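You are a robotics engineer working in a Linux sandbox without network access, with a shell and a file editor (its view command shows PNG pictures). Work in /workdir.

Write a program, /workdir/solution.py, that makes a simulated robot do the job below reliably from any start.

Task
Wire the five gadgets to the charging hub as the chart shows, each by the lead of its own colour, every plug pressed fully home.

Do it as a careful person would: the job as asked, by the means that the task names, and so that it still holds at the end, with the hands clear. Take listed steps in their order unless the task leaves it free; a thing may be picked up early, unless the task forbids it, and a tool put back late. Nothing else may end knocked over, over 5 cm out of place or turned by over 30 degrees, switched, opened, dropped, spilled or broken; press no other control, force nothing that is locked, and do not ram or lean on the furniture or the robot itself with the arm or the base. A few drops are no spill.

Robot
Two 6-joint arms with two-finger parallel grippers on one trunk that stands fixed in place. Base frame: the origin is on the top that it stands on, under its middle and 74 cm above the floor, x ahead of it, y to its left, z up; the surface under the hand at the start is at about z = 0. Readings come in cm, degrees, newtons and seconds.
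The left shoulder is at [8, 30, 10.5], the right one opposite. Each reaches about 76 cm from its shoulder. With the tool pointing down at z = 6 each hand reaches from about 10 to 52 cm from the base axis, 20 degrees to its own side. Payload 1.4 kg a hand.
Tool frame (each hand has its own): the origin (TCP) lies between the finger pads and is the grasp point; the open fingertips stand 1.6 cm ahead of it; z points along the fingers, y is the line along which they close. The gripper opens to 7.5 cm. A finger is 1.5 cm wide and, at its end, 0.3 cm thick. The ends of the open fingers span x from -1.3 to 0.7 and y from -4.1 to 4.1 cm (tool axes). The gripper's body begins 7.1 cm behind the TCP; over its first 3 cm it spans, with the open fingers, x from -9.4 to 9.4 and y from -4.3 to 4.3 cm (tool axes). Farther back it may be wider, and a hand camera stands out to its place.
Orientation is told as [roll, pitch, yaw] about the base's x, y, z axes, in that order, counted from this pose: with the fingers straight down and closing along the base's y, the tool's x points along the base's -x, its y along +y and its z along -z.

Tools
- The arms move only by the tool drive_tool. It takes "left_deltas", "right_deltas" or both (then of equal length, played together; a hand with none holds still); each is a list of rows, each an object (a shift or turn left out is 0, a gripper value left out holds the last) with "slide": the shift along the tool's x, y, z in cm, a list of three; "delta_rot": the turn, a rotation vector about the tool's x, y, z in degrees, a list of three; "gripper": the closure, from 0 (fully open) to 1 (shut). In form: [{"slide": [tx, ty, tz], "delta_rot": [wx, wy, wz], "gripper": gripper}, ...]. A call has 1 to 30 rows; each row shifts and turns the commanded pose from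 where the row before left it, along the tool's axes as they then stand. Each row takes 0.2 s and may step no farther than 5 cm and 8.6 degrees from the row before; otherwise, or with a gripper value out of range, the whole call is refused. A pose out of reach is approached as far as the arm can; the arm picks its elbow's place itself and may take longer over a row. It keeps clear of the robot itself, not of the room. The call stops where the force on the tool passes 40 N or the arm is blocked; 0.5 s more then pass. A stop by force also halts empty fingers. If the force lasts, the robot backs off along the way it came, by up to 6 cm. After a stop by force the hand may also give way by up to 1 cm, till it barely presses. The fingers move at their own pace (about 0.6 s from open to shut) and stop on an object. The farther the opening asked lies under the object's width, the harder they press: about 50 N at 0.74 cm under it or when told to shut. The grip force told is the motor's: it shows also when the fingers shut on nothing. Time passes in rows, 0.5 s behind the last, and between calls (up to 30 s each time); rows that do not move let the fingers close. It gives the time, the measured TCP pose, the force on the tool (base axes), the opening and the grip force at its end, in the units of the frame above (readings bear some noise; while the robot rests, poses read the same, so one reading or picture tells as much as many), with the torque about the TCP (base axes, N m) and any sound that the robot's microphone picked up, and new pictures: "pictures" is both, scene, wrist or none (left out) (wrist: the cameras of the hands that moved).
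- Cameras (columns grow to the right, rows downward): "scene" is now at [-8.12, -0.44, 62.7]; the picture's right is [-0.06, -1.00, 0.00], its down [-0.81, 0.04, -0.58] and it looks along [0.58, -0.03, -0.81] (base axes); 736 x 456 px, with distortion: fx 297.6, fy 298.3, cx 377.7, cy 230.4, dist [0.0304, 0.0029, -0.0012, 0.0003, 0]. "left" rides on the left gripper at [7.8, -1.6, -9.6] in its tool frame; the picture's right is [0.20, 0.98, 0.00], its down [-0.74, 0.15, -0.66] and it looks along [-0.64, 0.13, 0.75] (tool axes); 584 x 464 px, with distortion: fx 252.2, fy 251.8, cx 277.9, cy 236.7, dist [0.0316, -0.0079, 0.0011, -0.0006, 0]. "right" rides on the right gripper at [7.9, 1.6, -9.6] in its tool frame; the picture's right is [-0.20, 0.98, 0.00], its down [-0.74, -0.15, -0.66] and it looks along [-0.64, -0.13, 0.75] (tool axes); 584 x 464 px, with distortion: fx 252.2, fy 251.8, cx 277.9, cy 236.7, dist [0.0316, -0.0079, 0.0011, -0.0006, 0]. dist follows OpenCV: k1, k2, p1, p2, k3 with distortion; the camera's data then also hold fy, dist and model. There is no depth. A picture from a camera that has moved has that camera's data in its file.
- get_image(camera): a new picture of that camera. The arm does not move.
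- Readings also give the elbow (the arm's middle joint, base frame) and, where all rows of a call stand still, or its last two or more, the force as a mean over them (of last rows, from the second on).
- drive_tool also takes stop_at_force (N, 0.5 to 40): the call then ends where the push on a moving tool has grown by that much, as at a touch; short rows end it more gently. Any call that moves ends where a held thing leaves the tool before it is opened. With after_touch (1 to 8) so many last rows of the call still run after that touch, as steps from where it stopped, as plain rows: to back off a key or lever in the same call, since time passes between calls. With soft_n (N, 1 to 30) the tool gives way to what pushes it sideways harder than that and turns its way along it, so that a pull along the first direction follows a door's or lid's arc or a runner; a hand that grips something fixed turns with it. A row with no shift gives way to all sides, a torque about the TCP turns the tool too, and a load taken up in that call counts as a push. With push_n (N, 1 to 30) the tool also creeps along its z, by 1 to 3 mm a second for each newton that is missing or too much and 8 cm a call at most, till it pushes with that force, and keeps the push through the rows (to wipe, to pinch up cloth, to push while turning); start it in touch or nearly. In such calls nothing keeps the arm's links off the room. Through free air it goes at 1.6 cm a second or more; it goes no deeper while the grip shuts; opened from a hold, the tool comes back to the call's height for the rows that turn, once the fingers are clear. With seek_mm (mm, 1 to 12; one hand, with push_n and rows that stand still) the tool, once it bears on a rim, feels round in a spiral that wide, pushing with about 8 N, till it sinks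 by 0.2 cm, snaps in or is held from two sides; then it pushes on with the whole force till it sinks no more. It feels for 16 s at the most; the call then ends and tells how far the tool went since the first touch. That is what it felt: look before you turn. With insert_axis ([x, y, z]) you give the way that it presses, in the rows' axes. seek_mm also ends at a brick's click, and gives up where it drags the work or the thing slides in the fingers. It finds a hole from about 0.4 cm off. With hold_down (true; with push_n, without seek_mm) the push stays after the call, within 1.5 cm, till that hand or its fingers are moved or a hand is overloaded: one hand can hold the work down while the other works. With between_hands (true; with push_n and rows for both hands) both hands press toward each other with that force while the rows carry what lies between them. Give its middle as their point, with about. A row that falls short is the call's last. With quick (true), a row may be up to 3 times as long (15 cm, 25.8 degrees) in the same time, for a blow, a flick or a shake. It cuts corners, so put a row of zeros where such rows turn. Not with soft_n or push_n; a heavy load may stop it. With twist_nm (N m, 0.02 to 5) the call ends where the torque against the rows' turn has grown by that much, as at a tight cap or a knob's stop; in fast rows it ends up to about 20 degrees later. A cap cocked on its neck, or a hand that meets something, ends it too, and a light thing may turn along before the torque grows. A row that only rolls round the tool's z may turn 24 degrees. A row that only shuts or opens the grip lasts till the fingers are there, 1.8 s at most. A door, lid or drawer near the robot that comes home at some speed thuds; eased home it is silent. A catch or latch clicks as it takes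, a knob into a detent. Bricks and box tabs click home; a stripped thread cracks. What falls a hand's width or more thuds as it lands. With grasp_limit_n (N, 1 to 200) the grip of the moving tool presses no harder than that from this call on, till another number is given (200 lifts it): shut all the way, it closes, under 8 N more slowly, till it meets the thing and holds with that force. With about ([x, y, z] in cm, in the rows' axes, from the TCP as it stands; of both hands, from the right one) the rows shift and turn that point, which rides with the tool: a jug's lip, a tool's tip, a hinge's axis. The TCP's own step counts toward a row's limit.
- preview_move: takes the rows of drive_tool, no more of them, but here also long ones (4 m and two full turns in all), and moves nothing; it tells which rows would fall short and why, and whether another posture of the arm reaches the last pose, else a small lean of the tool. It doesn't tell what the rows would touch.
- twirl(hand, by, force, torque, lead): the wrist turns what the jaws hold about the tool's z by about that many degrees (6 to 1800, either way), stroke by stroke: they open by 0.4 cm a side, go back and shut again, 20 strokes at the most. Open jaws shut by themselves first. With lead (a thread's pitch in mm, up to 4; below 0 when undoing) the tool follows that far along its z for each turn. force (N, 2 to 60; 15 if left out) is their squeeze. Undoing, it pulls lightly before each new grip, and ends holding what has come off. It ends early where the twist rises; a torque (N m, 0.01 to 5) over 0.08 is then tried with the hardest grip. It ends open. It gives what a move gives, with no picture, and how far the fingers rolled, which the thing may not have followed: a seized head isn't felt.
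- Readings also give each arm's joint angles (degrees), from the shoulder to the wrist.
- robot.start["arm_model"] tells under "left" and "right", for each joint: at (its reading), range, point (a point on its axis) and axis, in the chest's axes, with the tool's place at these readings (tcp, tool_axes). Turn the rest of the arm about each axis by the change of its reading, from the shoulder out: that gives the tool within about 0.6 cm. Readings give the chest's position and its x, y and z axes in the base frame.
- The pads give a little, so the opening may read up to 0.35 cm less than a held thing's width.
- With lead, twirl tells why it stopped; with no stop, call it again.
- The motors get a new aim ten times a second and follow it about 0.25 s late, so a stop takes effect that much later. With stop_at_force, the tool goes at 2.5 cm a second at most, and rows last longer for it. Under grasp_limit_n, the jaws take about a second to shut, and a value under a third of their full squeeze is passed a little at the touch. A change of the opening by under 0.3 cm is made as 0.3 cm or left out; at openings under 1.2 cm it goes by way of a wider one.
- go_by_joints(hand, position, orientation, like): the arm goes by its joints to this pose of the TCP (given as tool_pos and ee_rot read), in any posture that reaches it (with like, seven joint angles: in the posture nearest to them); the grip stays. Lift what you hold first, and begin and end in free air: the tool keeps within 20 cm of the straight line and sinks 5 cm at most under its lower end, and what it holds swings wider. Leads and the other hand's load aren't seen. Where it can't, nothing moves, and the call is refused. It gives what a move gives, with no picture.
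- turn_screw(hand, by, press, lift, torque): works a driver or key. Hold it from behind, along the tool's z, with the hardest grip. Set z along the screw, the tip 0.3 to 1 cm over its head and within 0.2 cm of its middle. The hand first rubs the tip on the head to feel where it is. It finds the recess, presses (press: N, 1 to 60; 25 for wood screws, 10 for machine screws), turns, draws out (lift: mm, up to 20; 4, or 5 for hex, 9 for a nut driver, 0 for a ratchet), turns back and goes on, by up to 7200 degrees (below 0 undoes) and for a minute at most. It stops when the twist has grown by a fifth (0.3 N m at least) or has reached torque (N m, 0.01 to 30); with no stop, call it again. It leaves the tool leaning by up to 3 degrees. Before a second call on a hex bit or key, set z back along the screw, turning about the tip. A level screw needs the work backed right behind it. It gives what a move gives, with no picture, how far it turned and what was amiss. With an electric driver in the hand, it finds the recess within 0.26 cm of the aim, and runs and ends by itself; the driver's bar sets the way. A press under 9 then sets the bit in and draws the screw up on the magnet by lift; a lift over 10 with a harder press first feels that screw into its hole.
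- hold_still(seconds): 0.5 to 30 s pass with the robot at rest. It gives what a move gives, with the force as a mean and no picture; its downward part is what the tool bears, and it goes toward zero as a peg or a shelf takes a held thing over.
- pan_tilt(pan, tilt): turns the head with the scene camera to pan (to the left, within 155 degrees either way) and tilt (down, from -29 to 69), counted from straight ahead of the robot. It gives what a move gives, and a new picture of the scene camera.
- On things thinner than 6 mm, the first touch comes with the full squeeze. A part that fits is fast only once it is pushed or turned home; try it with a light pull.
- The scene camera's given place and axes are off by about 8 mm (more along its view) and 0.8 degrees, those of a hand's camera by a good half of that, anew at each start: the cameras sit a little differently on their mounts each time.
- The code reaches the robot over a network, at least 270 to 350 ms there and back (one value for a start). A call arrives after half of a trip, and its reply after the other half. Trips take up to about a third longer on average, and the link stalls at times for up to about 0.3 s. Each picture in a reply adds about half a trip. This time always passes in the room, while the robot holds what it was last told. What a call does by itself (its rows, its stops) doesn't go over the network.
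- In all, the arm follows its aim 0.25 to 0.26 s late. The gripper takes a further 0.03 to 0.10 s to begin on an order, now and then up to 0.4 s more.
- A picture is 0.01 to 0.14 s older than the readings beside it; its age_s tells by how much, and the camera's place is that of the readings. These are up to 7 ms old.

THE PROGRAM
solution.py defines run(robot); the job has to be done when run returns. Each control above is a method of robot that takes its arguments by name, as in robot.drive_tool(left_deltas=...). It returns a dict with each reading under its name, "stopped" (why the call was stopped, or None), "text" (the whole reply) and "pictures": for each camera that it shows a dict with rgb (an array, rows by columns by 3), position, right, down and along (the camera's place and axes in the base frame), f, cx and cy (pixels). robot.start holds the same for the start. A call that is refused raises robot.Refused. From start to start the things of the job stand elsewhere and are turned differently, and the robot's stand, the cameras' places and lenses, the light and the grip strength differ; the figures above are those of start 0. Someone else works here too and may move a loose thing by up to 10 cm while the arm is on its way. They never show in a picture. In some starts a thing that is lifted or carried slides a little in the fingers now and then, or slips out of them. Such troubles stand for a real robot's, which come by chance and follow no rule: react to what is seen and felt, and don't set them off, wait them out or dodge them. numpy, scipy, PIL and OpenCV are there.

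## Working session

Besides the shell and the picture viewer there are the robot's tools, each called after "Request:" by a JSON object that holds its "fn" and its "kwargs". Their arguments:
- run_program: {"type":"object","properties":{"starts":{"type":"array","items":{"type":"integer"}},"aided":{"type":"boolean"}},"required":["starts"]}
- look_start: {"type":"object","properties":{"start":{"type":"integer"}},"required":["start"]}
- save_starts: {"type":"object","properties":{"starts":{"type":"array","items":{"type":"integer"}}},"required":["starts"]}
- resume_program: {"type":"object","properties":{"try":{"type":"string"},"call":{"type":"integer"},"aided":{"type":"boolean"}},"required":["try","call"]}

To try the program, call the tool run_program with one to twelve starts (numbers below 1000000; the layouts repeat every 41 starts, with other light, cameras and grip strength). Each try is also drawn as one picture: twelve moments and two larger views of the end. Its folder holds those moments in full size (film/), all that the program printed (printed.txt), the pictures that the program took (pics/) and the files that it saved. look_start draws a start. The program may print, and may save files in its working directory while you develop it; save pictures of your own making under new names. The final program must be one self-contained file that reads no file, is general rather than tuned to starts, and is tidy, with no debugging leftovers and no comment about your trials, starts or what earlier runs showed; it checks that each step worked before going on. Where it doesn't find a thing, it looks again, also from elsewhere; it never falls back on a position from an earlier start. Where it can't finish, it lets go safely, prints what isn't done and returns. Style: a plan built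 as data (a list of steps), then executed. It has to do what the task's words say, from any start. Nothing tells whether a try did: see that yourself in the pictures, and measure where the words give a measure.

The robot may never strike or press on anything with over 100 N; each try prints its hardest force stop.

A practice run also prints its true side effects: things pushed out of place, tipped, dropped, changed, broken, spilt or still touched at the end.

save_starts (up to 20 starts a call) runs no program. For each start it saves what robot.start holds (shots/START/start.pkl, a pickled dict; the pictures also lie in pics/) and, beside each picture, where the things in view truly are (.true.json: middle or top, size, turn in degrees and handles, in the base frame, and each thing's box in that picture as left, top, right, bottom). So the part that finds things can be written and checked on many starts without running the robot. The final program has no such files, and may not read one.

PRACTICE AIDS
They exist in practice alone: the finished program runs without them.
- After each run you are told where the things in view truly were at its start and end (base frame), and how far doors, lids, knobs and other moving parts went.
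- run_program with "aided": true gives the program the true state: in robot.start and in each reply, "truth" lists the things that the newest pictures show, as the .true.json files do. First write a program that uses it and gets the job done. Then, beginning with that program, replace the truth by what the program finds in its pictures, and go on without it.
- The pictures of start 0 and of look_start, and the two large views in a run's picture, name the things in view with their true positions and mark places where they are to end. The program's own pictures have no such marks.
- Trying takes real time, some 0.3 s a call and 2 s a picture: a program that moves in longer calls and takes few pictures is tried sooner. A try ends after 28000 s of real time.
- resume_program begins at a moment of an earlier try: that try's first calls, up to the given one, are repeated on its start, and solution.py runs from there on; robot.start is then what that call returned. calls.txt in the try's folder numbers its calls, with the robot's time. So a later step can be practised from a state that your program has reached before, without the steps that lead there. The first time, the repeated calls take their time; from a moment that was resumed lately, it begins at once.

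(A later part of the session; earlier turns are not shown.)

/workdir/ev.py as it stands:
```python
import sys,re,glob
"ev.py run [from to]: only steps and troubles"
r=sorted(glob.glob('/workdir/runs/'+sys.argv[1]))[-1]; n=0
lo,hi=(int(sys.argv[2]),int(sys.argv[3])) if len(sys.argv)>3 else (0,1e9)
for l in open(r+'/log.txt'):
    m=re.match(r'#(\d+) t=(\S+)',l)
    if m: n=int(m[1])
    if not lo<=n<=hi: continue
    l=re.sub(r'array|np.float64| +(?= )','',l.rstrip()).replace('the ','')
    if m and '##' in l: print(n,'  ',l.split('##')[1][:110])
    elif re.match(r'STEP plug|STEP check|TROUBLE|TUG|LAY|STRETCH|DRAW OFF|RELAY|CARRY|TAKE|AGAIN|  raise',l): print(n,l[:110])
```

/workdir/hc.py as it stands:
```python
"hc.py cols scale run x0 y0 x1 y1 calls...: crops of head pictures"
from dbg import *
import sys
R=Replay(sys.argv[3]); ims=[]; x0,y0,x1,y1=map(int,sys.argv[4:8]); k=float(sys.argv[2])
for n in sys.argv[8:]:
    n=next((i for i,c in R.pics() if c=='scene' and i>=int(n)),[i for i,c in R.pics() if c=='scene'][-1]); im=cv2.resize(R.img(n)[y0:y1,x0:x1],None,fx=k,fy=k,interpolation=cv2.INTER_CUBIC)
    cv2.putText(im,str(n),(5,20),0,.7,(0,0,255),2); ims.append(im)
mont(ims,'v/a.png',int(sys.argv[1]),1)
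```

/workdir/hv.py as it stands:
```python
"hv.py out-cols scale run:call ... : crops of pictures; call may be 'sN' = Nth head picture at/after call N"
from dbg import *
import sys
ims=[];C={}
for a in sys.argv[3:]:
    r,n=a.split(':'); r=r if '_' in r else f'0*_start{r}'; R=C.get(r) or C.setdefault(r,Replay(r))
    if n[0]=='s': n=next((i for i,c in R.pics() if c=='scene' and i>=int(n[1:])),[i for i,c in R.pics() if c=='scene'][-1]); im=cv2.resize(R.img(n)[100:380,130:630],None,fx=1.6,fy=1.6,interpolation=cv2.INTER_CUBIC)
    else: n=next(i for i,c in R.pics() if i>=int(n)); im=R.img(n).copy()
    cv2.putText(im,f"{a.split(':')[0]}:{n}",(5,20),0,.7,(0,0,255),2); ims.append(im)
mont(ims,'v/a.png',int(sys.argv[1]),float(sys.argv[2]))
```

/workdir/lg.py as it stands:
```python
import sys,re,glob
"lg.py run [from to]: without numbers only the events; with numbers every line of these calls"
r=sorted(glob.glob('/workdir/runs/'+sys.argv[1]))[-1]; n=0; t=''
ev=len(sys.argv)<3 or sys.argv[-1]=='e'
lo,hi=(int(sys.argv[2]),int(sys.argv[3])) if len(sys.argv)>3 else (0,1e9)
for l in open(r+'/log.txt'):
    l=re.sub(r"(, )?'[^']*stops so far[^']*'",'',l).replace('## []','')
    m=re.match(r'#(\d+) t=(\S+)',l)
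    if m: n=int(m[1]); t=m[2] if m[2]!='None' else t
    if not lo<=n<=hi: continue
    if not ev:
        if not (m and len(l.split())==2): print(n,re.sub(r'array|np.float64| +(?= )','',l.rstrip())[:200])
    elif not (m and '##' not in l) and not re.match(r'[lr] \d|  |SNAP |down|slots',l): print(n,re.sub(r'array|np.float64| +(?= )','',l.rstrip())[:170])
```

View /workdir/v/a.png

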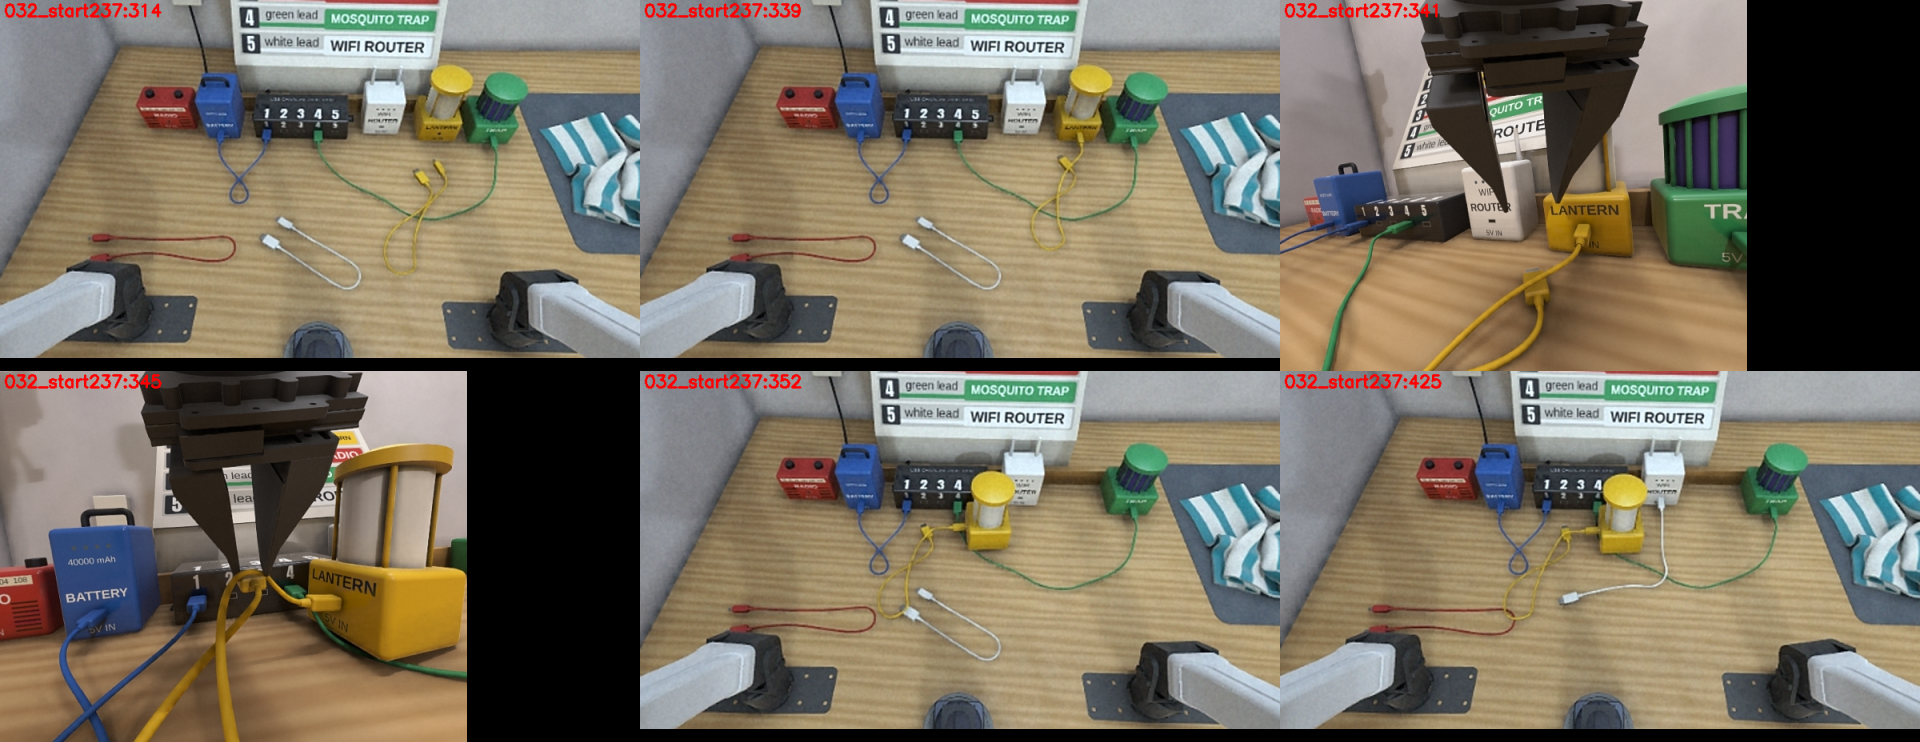

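```bash
cd /workdir && python3 ev.py 032_start240 | grep -v "STEP plug\|snap" | cut -c1-130 | uniq -f1 -c | cut -c6-; echo; python3 ev.py 032_start263 | grep -v "STEP plug\|snap" | cut -c1-130 | uniq -f1 -c | cut -c6- | head -20; echo; python3 ev.py 032_start224 | grep -v "STEP plug\|snap" | cut -c1-130 | uniq -f1 -c | cut -c6-
```

```text
 1 58 TROUBLE wifi router is no longer where it was
 1 79 CARRY green [ 43.5 -45.81 -18.45] [ 46.12 -44.84 0. ] right [ 0.91 0. -0.42]
 3 103 TROUBLE gadgets do not stand against rail
 1 106 LAY green gadget [ 26.15 -42.4 191.17] right 0 {'gadget': ([ 35.4 , -36.48, 46.67]), 'hub': ([ 32.34, -33.19, 
 1 123 TAKE green gadget [ 36.94 -38.32 36.44] right
 1 147 TAKE green hub [ 34.66 -36.09 32.45] right
 1 171 LAY blue gadget [ 28.43 8.17 168.76] right 0 {'gadget': ([23.51, -0.4 , 75.95]), 'hub': ([19.23, 0.77, 77.58])
 1 188 TAKE blue gadget [24.63 -1.23 70.1 ] right
 1 211 TAKE blue hub [ 12.04 5.1 163.17] right
 3 239 TROUBLE no arm gets at gadget's socket for white lead
 1 294 LAY white gadget [ 25.54 -18.81 151.47] right 0 {'gadget': ([ 33.33, -28.61, 66.76]), 'hub': ([ 29.42, -26.77,
 1 326 TROUBLE no arm gets at gadget's socket for white lead
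 1 327 LAY white hub [ 21.89 -43.5 140.12] right 0 {'hub': ([ 34.35, -20.85, 57.68]), 'gadget': ([ 38.4 , -24.54, 57.
 1 345 TAKE white hub [ 32.65 -20.2 54.15] right
 4 373 TROUBLE no arm gets at gadget's socket for white lead
 1 399 LAY yellow gadget [ 11.42 -50.43 183.21] right 0 {'gadget': ([ 33.28, -28.79, 60. ]), 'hub': ([ 29.47, -26.59,
 1 419 TAKE yellow gadget [ 33.59 -30.17 67.31] right
 1 441 TAKE yellow hub [ 29.22 -27.76 43.52] right
 1 465 LAY red gadget [ 17.21 4.25 181.44] left 0 {'gadget': ([35.42, 28.07, 44.3 ]), 'hub': ([32.32, 30.88, 41.11])}
 1 484 TAKE red gadget [37.41 25.64 38.03] left
 1 507 TAKE red hub [33.62 31.67 28.05] left
 1 528 STEP check that every plug is home
 4 533 TROUBLE gadgets do not stand against rail
 4 541 TROUBLE no arm gets at gadget's socket for white lead
 1 576 STEP check that every plug is home
 4 578 TROUBLE gadgets do not stand against rail
 1 596 TROUBLE no arm gets at gadget's socket for white lead
 1 601 TAKE white gadget [ 38.89 -23.69 -16.43] right
 1 621 STEP check that every plug is home

 1 61 CARRY blue [41.37 9.48 24.87] [46.36 10.5 0. ] left [ 0.91 0. -0.42]
 1 85 CARRY green [ 45.82 -44.88 -22.46] [ 46.21 -43.71 0. ] right [ 0.88 0.23 -0.42]
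 1 109 LAY green gadget [ 38.03 -44.42 213.03] right 42 {'gadget': ([ 33.41, -34.51, 65.34]), 'hub': ([ 29.52, -32.63
 1 127 TAKE green gadget [ 34.89 -35.42 53.81] right
 1 149 TAKE green hub [ 30.26 -34.37 64.57] right
 1 173 LAY red gadget [ 34.41 11.03 239.55] left 0 {'gadget': ([37.61, 26.43, 27.66]), 'hub': ([35.32, 30.26, 31.34])
 3 191 TROUBLE no hand can get at red plug for gadget
 1 194 TAKE red gadget [31.4 22.74 17.96] left
 1 202 TROUBLE fingers have not closed on red plug alone
 1 209 LAY red hub [ 17.26 14.41 369.27] right 0 {'hub': ([ 37.56, -18.59, -30. ]), 'gadget': ([ 35.36, -22.4 , -30. 
 1 227 TAKE red hub [ 36.65 -21.42 -37.1 ] right
 1 249 TAKE red gadget [ 32.61 -23.16 -30.98] left
 1 276 LAY blue gadget [ 30.89 -2.2 193.34] left 0 {'gadget': ([36.59, 25.87, -1.44]), 'hub': ([36.34, 29.7 , -4.88])
 1 295 TAKE blue gadget [36.06 23.03 -9.75] left
 1 321 TAKE blue hub [35.71 28.57 50.16] left
 1 345 TAKE white gadget [27.54 -5.45 80.53] right
 1 369 TAKE white hub [23.14 -4.63 99.19] right
 1 394 LAY yellow gadget [ 22.75 -38.7 341.81] right 0 {'gadget': ([ 36.59, -28.32, 65.32]), 'hub': ([ 36.34, -32.08,
 1 410 LAY yellow gadget [ 23.49 -52.75 120.4 ] right 0 {'gadget': ([ 35.87, -28.78, 60. ]), 'hub': ([ 32.06, -26.58,
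 1 427 RELAY yellow gadget [ 32.84 -32.79 -100.5 ] [ 35.46 -32.79 -60. ] right [-1.99 0. 1.74] [ 0.34 0. -0.94]

 1 59 CARRY red [45.44 21.19 15.73] [47.37 25.37 0. ] left [ 0. 0. -1.]
 1 81 CARRY blue [ 36.85 4.38 -26.98] [46.12 15.57 0. ] left [ 0.91 0. -0.42]
 1 103 CARRY white [ 42.46 -15.31 6.83] [ 47.12 -16.83 0. ] right [ 0. 0. -1.]
 1 126 LAY green gadget [ 34.48 -31.07 195.21] right 20 {'gadget': ([ 35.77, -30.14, 70.45]), 'hub': ([ 31.67, -28.73
 1 133 TROUBLE fingers have not closed on green cord alone
 3 140 TROUBLE no hand can get at green plug for gadget
 1 143 LAY blue gadget [ 27.56 11.23 168.73] right 0 {'gadget': ([30.66, 4.34, 59.53]), 'hub': ([26.78, 6.67, 64. ])}
 1 144     ['heard: thud, thud']
 1 160 TAKE blue gadget [30.19 3.96 63.35] right
 1 187 TROUBLE blue plug does not go into battery pack
 1 194 LAY blue gadget [ 27.05 1.45 187.95] left 0 {'gadget': ([ 35.12, 23.61, -30. ]), 'hub': ([ 37.32, 27.42, -30. 
 1 212 LAY blue gadget [ 20.32 31.44 109.53] left 0 {'gadget': ([27.78, 11.45, 45. ]), 'hub': ([24.66, 14.57, 45. ])}
 1 229 TAKE blue gadget [29.92 7.68 20.98] left
 1 249 TAKE blue hub [22.27 24.14 96.11] right
 1 270 LAY green hub [41.16 -2.51 32.5 ] right 42 {'hub': ([37.75, -9.42, -2.73]), 'gadget': ([ 34.69, -13.64, -21.43
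 1 278 TROUBLE fingers have not closed on green cord alone
 1 284 LAY green hub [ 39.82 -3.26 232.05] right 20 {'hub': ([35.21, -4.09, 5.71]), 'gadget': ([37.23, 1.03, 20.99])}
 1 301 LAY green hub [ 11.46 3.67 302.22] left 0 {'hub': ([35.89, -7.46, 37.04]), 'gadget': ([ 36.55, -10.6 , 24.21])
 1 317 TAKE green hub [35.44 -8.51 33.65] right
 1 338 TAKE green gadget [ 36.17 -12.96 18.06] right
 1 361 TAKE white gadget [ 27.57 -2.38 138.11] right
 1 382 TAKE white hub [ 24.52 -9. 104.96] right
 1 404 LAY yellow gadget [ 19.82 -49.12 92.19] right 0 {'gadget': ([ 38.26, -23.93, 64.67]), 'hub': ([ 34.17, -22.08,
 1 420 LAY yellow gadget [ 21.87 -46.06 359.83] right 0 {'gadget': ([33.12, -1.62, 60. ]), 'hub': ([29.31, 0.58, 60. 
 1 437 TAKE yellow gadget [31.41 -0.48 63.33] right
 1 460 TAKE yellow hub [28.9 -7.29 62.67] right
 1 482 LAY red gadget [ 16.22 3.85 206.54] left 0 {'gadget': ([37.35, 28.17, 27.77]), 'hub': ([35.09, 32.11, 33.48])}
 1 500 LAY red gadget [ 15.04 16.97 157.63] left 0 {'gadget': ([35.28, 28.58, 45. ]), 'hub': ([32.16, 31.69, 45. ])} 
 1 518 TAKE red gadget [35.91 27.28 38.79] left
 1 540 TAKE red hub [33.61 34.1 37.25] left
 1 560 STEP check that every plug is home
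```

```bash
cd /workdir && python3 lg.py 032_start240 40 625 | grep "gadget white\|PUSH white\|pushed\|check_gadget white" | awk 'NR<=22 || NR%8==0' | cut -c1-140 | head -42; python3 hv.py 3 0.8 032_start240:58 032_start240:62 032_start240:606; cp v/a.png v/b.png; python3 hc.py 4 4 032_start240 390 130 500 240 43 103 239 624
```

```text
41  gadget white [ 45.67 -23.45 -5.86] 0.15 [1.48 1.34 0.27]
42  gadget white [ 45.67 -23.49 -6.04] 0.15 [1.62 1.34 3.3 ]
47 pushed [ 0.47 -0.12 0.36] 7.477430452608352
52 pushed [0.48 0. 0.42] 8.996570764806485
53 PUSH white [ 47.3 -22.15 -2.74] [ 48.27 -22.04 0. ] right
58 check_gadget white [ 0.58 -0.01] -0.46 26325
64  gadget white [ 46.19 -20.58 -5.54] 0.17 [ 1.29 -1.45 0.56]
64 PUSH white [ 47.48 -22.02 -4.98] [ 48.27 -21.89 0. ] right
66 check_gadget white [ 0.67 -0.02] -0.42 19957
69 pushed [-1.18 -0.65 -0.45] 11.481943147091933
74 pushed [ 0.89 -0.03 0.75] 7.955123701487068
79  gadget white [ 48.9 -19.88 -72.09] 0.19 [-0.65 -1.99 0.14]
98 pushed [ 0.93 -0.13 0.65] 7.96577393458478
103  gadget white [ 50.44 -21.13 -54.42] 0.23 [ -2.26 -0.58 -16.19]
104  gadget white [ 49.56 -22.19 -68.77] 0.2 [-1.04 0.1 -6.87]
105  gadget white [ 50.58 -20.98 -53.05] 0.24 [ -2.22 -0.91 -14.31]
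106  gadget white [ 46.5 -21.23 18.8 ] 0.69 [ 1.04 -0.68 6.2 ]
123  gadget white [ 49.5 -22.13 -67.06] 0.22 [-1.14 0.16 -6.45]
147  gadget white [ 46.51 -21.25 18.58] 0.68 [ 1.19 -0.7 7.59]
171  gadget white [ 50.52 -21.01 -52.81] 0.23 [ -2.3 -0.8 -18.7]
188  gadget white [ 50.53 -21.04 -53.12] 0.22 [ -2.02 -0.95 -17.33]
211  gadget white [ 50.46 -21.05 -54. ] 0.24 [ -2.18 -0.84 -10.35]
236  gadget white [ 50.47 -21.07 -53.67] 0.21 [ -2.37 -0.62 -16.19]
244  gadget white [ 49.57 -22.18 -68.39] 0.21 [-1.17 0.14 -5.44]
251 PUSH white [ 46.5 -21.24 18.69] [ 48.27 -21.97 0. ] right
268 pushed [-1.16 -0.29 -0.2 ] 11.584168696585438
288 pushed [-1.14 -0.15 -0.06] 11.885353047414414
323  gadget white [ 49.94 -22.51 -65.63] 0.21 [-1.15 -0.13 -6.45]
371  gadget white [ 49.95 -22.48 -64.18] 0.19 [-1.38 0.14 -5.97]
379  gadget white [ 49.84 -22.46 -65.47] 0.2 [-1.31 0.15 -4.83]
393  gadget white [ 49.99 -22.54 -64.69] 0.18 [-1.29 0.08 -6.82]
441  gadget white [ 51. -21.29 -47.81] 0.24 [ -2.43 -1.04 -21.22]
536  gadget white [ 50.88 -21.35 -48.88] 0.24 [ -2.35 -0.98 -22.09]
543 PUSH white [ 46.8 -21.63 20.97] [ 48.27 -22.44 0. ] right
564  gadget white [ 52.22 -24.45 -66.13] 0.21 [ -3.11 1.2 -20.13]
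572  gadget white [ 49.19 -20.05 -66.96] 0.19 [-0.63 -2.36 -2.85]
580  gadget white [ 49.84 -22.83 -69.15] 0.19 [-1.15 0.28 -2.46]
594  gadget white [ 49.6 -20.07 -60.39] 0.2 [ -0.8 -2.5 -11.88]
625  gadget white [ 47.84 -24.39 -39.22] 0.2 [-0.38 1.45 11.01]
```

View /workdir/v/a.png

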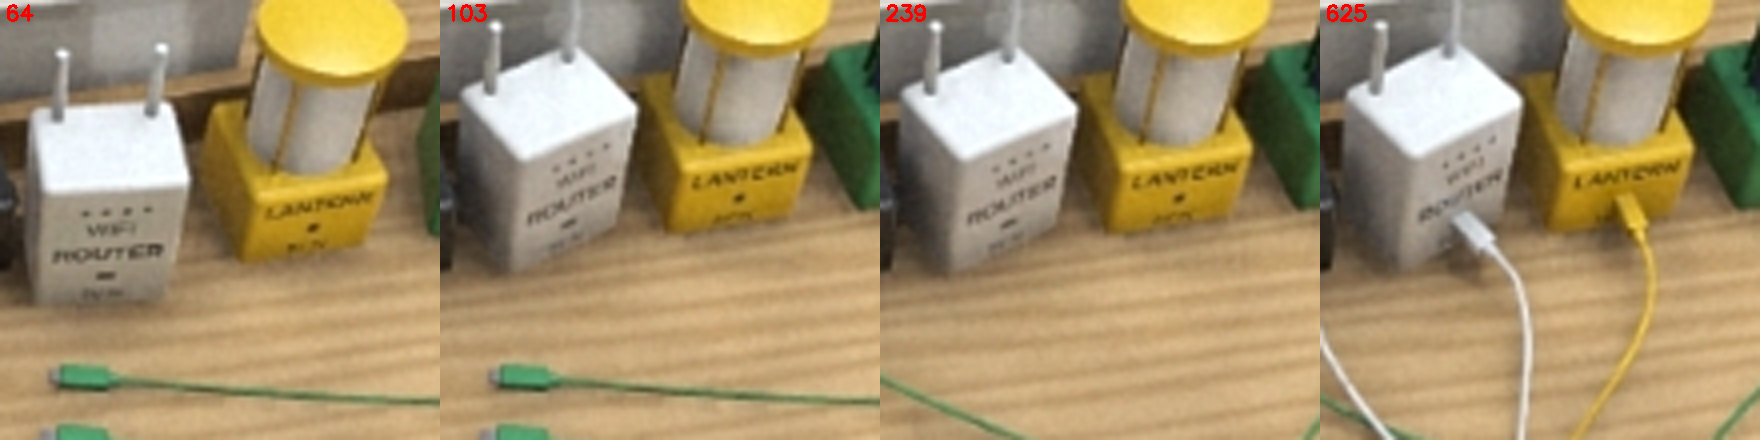

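```bash
cd /workdir && sed -n 92,204p parts/p3_things.py | grep -v "^$" | head -105; grep -n "def top_of" -A3 parts/*.py
```

```text
def placed(points, pose):
    return points @ rz(pose[2]).T + [pose[0], pose[1], 0]
def ramp(value, low, high):
    return np.clip((value - low) / (high - low), 0, 1)
def tint_share(relative, tint):
    """How much of a tint there is in these pixels; both are given as multiples of the ground's colour."""
    light = relative.mean(-1)
    chroma = (relative - light[..., None]) / (light[..., None] + 0.03)
    direction = np.array(tint, np.float32) / np.float32(np.mean(tint)) - 1
    size = np.linalg.norm(direction)
    toward = chroma @ (direction / size)
    aside = np.sqrt(np.maximum((chroma ** 2).sum(-1) - toward ** 2, 0))
    return ramp(toward - 1.7 * np.maximum(aside - 0.04, 0), 0, size) * ramp(light, 0.12, 0.25)
def shares_against(relative):
    light = relative.mean(2)
    shares = {colour: tint_share(relative, tint) for colour, tint in TINTS.items()}
    strong = np.max([shares[colour] for colour in TINTS if colour != "white"], 0)
    shares["grey"] = shares["white"] * (1 - ramp(shares["blue"], 0.5, 0.75))
    shares["white"] = shares["grey"] * ramp(relative[..., 0], 0.45, 0.75)
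    shares["bright white"] = shares["grey"] * ramp(relative[..., 0], 0.85, 1.05)
    brown = np.maximum(relative[..., 0] - relative[..., 2], 0) / (light + 0.03)
    shares["dark"] = (1 - ramp(light + brown, 0.5, 0.65)) * (1 - ramp(strong, 0.4, 0.7))
    return {name: share.astype(np.float32) for name, share in shares.items()}
def full_red(rgb, redness):
    """Pixels with the red restored that bright light has clipped: it is taken to be at least this multiple of the green."""
    rgb = rgb.astype(np.float32)
    rgb[..., 0] += ramp(rgb[..., 0], 240, 250) * np.maximum(redness * rgb[..., 1] - rgb[..., 0], 0)
    return rgb
def colour_shares(view, centre, radius):
    """For each colour, how much of it every pixel holds.  The table round the centre is the reference."""
    steps = np.linspace(-radius, radius, 70)
    grid = plane_grid(np.array([centre[0], centre[1], 0]), along(0), along(90), steps, steps)
    table = view.sample(grid)[view.shows(grid, 2)].astype(np.float32)
    table = table[(abs(table[:, 1:] - table[:, :1] * WOOD) < table[:, :1] * [0.12, 0.17]).all(1) & (table[:, 0] > 55)]
    if len(table) < 20:
        raise Trouble("the table is not in the picture")
    unclipped = table[table[:, 0] <= max(235, np.percentile(table[:, 0], 15))]
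    redness = np.median(unclipped[:, 0] / unclipped[:, 1])
    relative = full_red(view.rgb, redness) / np.median(full_red(table, redness), axis=0)
    smooth = cv2.blur(relative, (3, 3))
    bare = (np.ptp(smooth, axis=2) < 0.16 * smooth.mean(2)) & (smooth.mean(2) > 0.45)
    bare = cv2.erode(bare.astype(np.float32), np.ones((5, 5)))
    nearby = (cv2.GaussianBlur(relative * bare[..., None], (0, 0), 14) + 0.05) / (
        cv2.GaussianBlur(bare, (0, 0), 14)[..., None] + 0.05)
    shares = shares_against(relative / nearby)
    blurred = shares_against(cv2.GaussianBlur(relative / nearby, (0, 0), 0.8))
    return shares | {colour + " cord": cv2.morphologyEx(np.minimum(blurred[colour] / level, 1), cv2.MORPH_CLOSE, np.ones((3, 3)))
                     for colour, level in CORD_LEVELS.items()}
def evidence(shares, colour):
    """+1 where a pixel has the colour, -1 where it shows bare table, 0 where something else may hide it."""
    other = np.max([shares[name] for name in (*TINTS, "dark") if name != colour], 0)
    own = ramp(shares[colour], 0.3, 0.7) if colour in ("white", "blue") else ramp(shares[colour], 0.2, 0.55)
    return own - (1 - own) * (1 - ramp(other, 0.35, 0.7))
def covered(view, solids, grow=0):
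    """The pixels that these convex solids cover."""
    mask = np.zeros(view.rgb.shape[:2], np.uint8)
    for solid in solids:
        pixels = view.project(solid)
        pixels = pixels[pixels[:, 0] > -999]
        if len(pixels) > 2:
            cv2.fillConvexPoly(mask, cv2.convexHull(np.round(pixels).astype(np.int32)), 1)
    return cv2.dilate(mask, np.ones((2 * grow + 1,) * 2, np.uint8)) > 0
class Outline:
    """Sums a map over the outline of a convex solid, smoothly in the solid's place."""
    STEPS = (np.arange(24) + 0.5) / 24
    def __init__(self, view, values):
        self.view = view
        self.rows = np.cumsum(values, 1, dtype=np.float32) - values / 2
        self.rows[[0, -1]] = 0
    def total(self, solid):
        corners = cv2.convexHull(self.view.project(solid).astype(np.float32))[:, 0]
        edges = np.roll(corners, -1, 0) - corners
        points = (corners[:, None] + edges[:, None] * self.STEPS[:, None]).astype(np.float32)
        sums = cv2.remap(self.rows, points, None, cv2.INTER_LINEAR, borderMode=cv2.BORDER_REPLICATE)
        return float(sums.mean(1) @ edges[:, 1])
def best_fit(score, start, steps, rounds=120):
    start = np.array(start, float)
    result = minimize(lambda x: -score(x), start, method="Nelder-Mead",
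                      options={"initial_simplex": np.vstack([start, start + np.diag(steps)]), "maxfev": rounds})
    return result.x, -result.fun
def fit_outlines(parts, pose, steps):
    """The pose on the table at which the parts, each (Outline, solid), cover most of their colours."""
    return best_fit(lambda p: sum(outline.total(placed(solid, p)) for outline, solid in parts), pose, steps)
def area(view, solid):
    return cv2.contourArea(cv2.convexHull(view.project(solid).astype(np.float32)))
parts/p3_things.py:12:def top_of(solid):
parts/p3_things.py-13-    return np.maximum(solid, [-np.inf, -np.inf, solid[:, 2].max() - 0.5])
parts/p3_things.py-14-
parts/p3_things.py-15-
```

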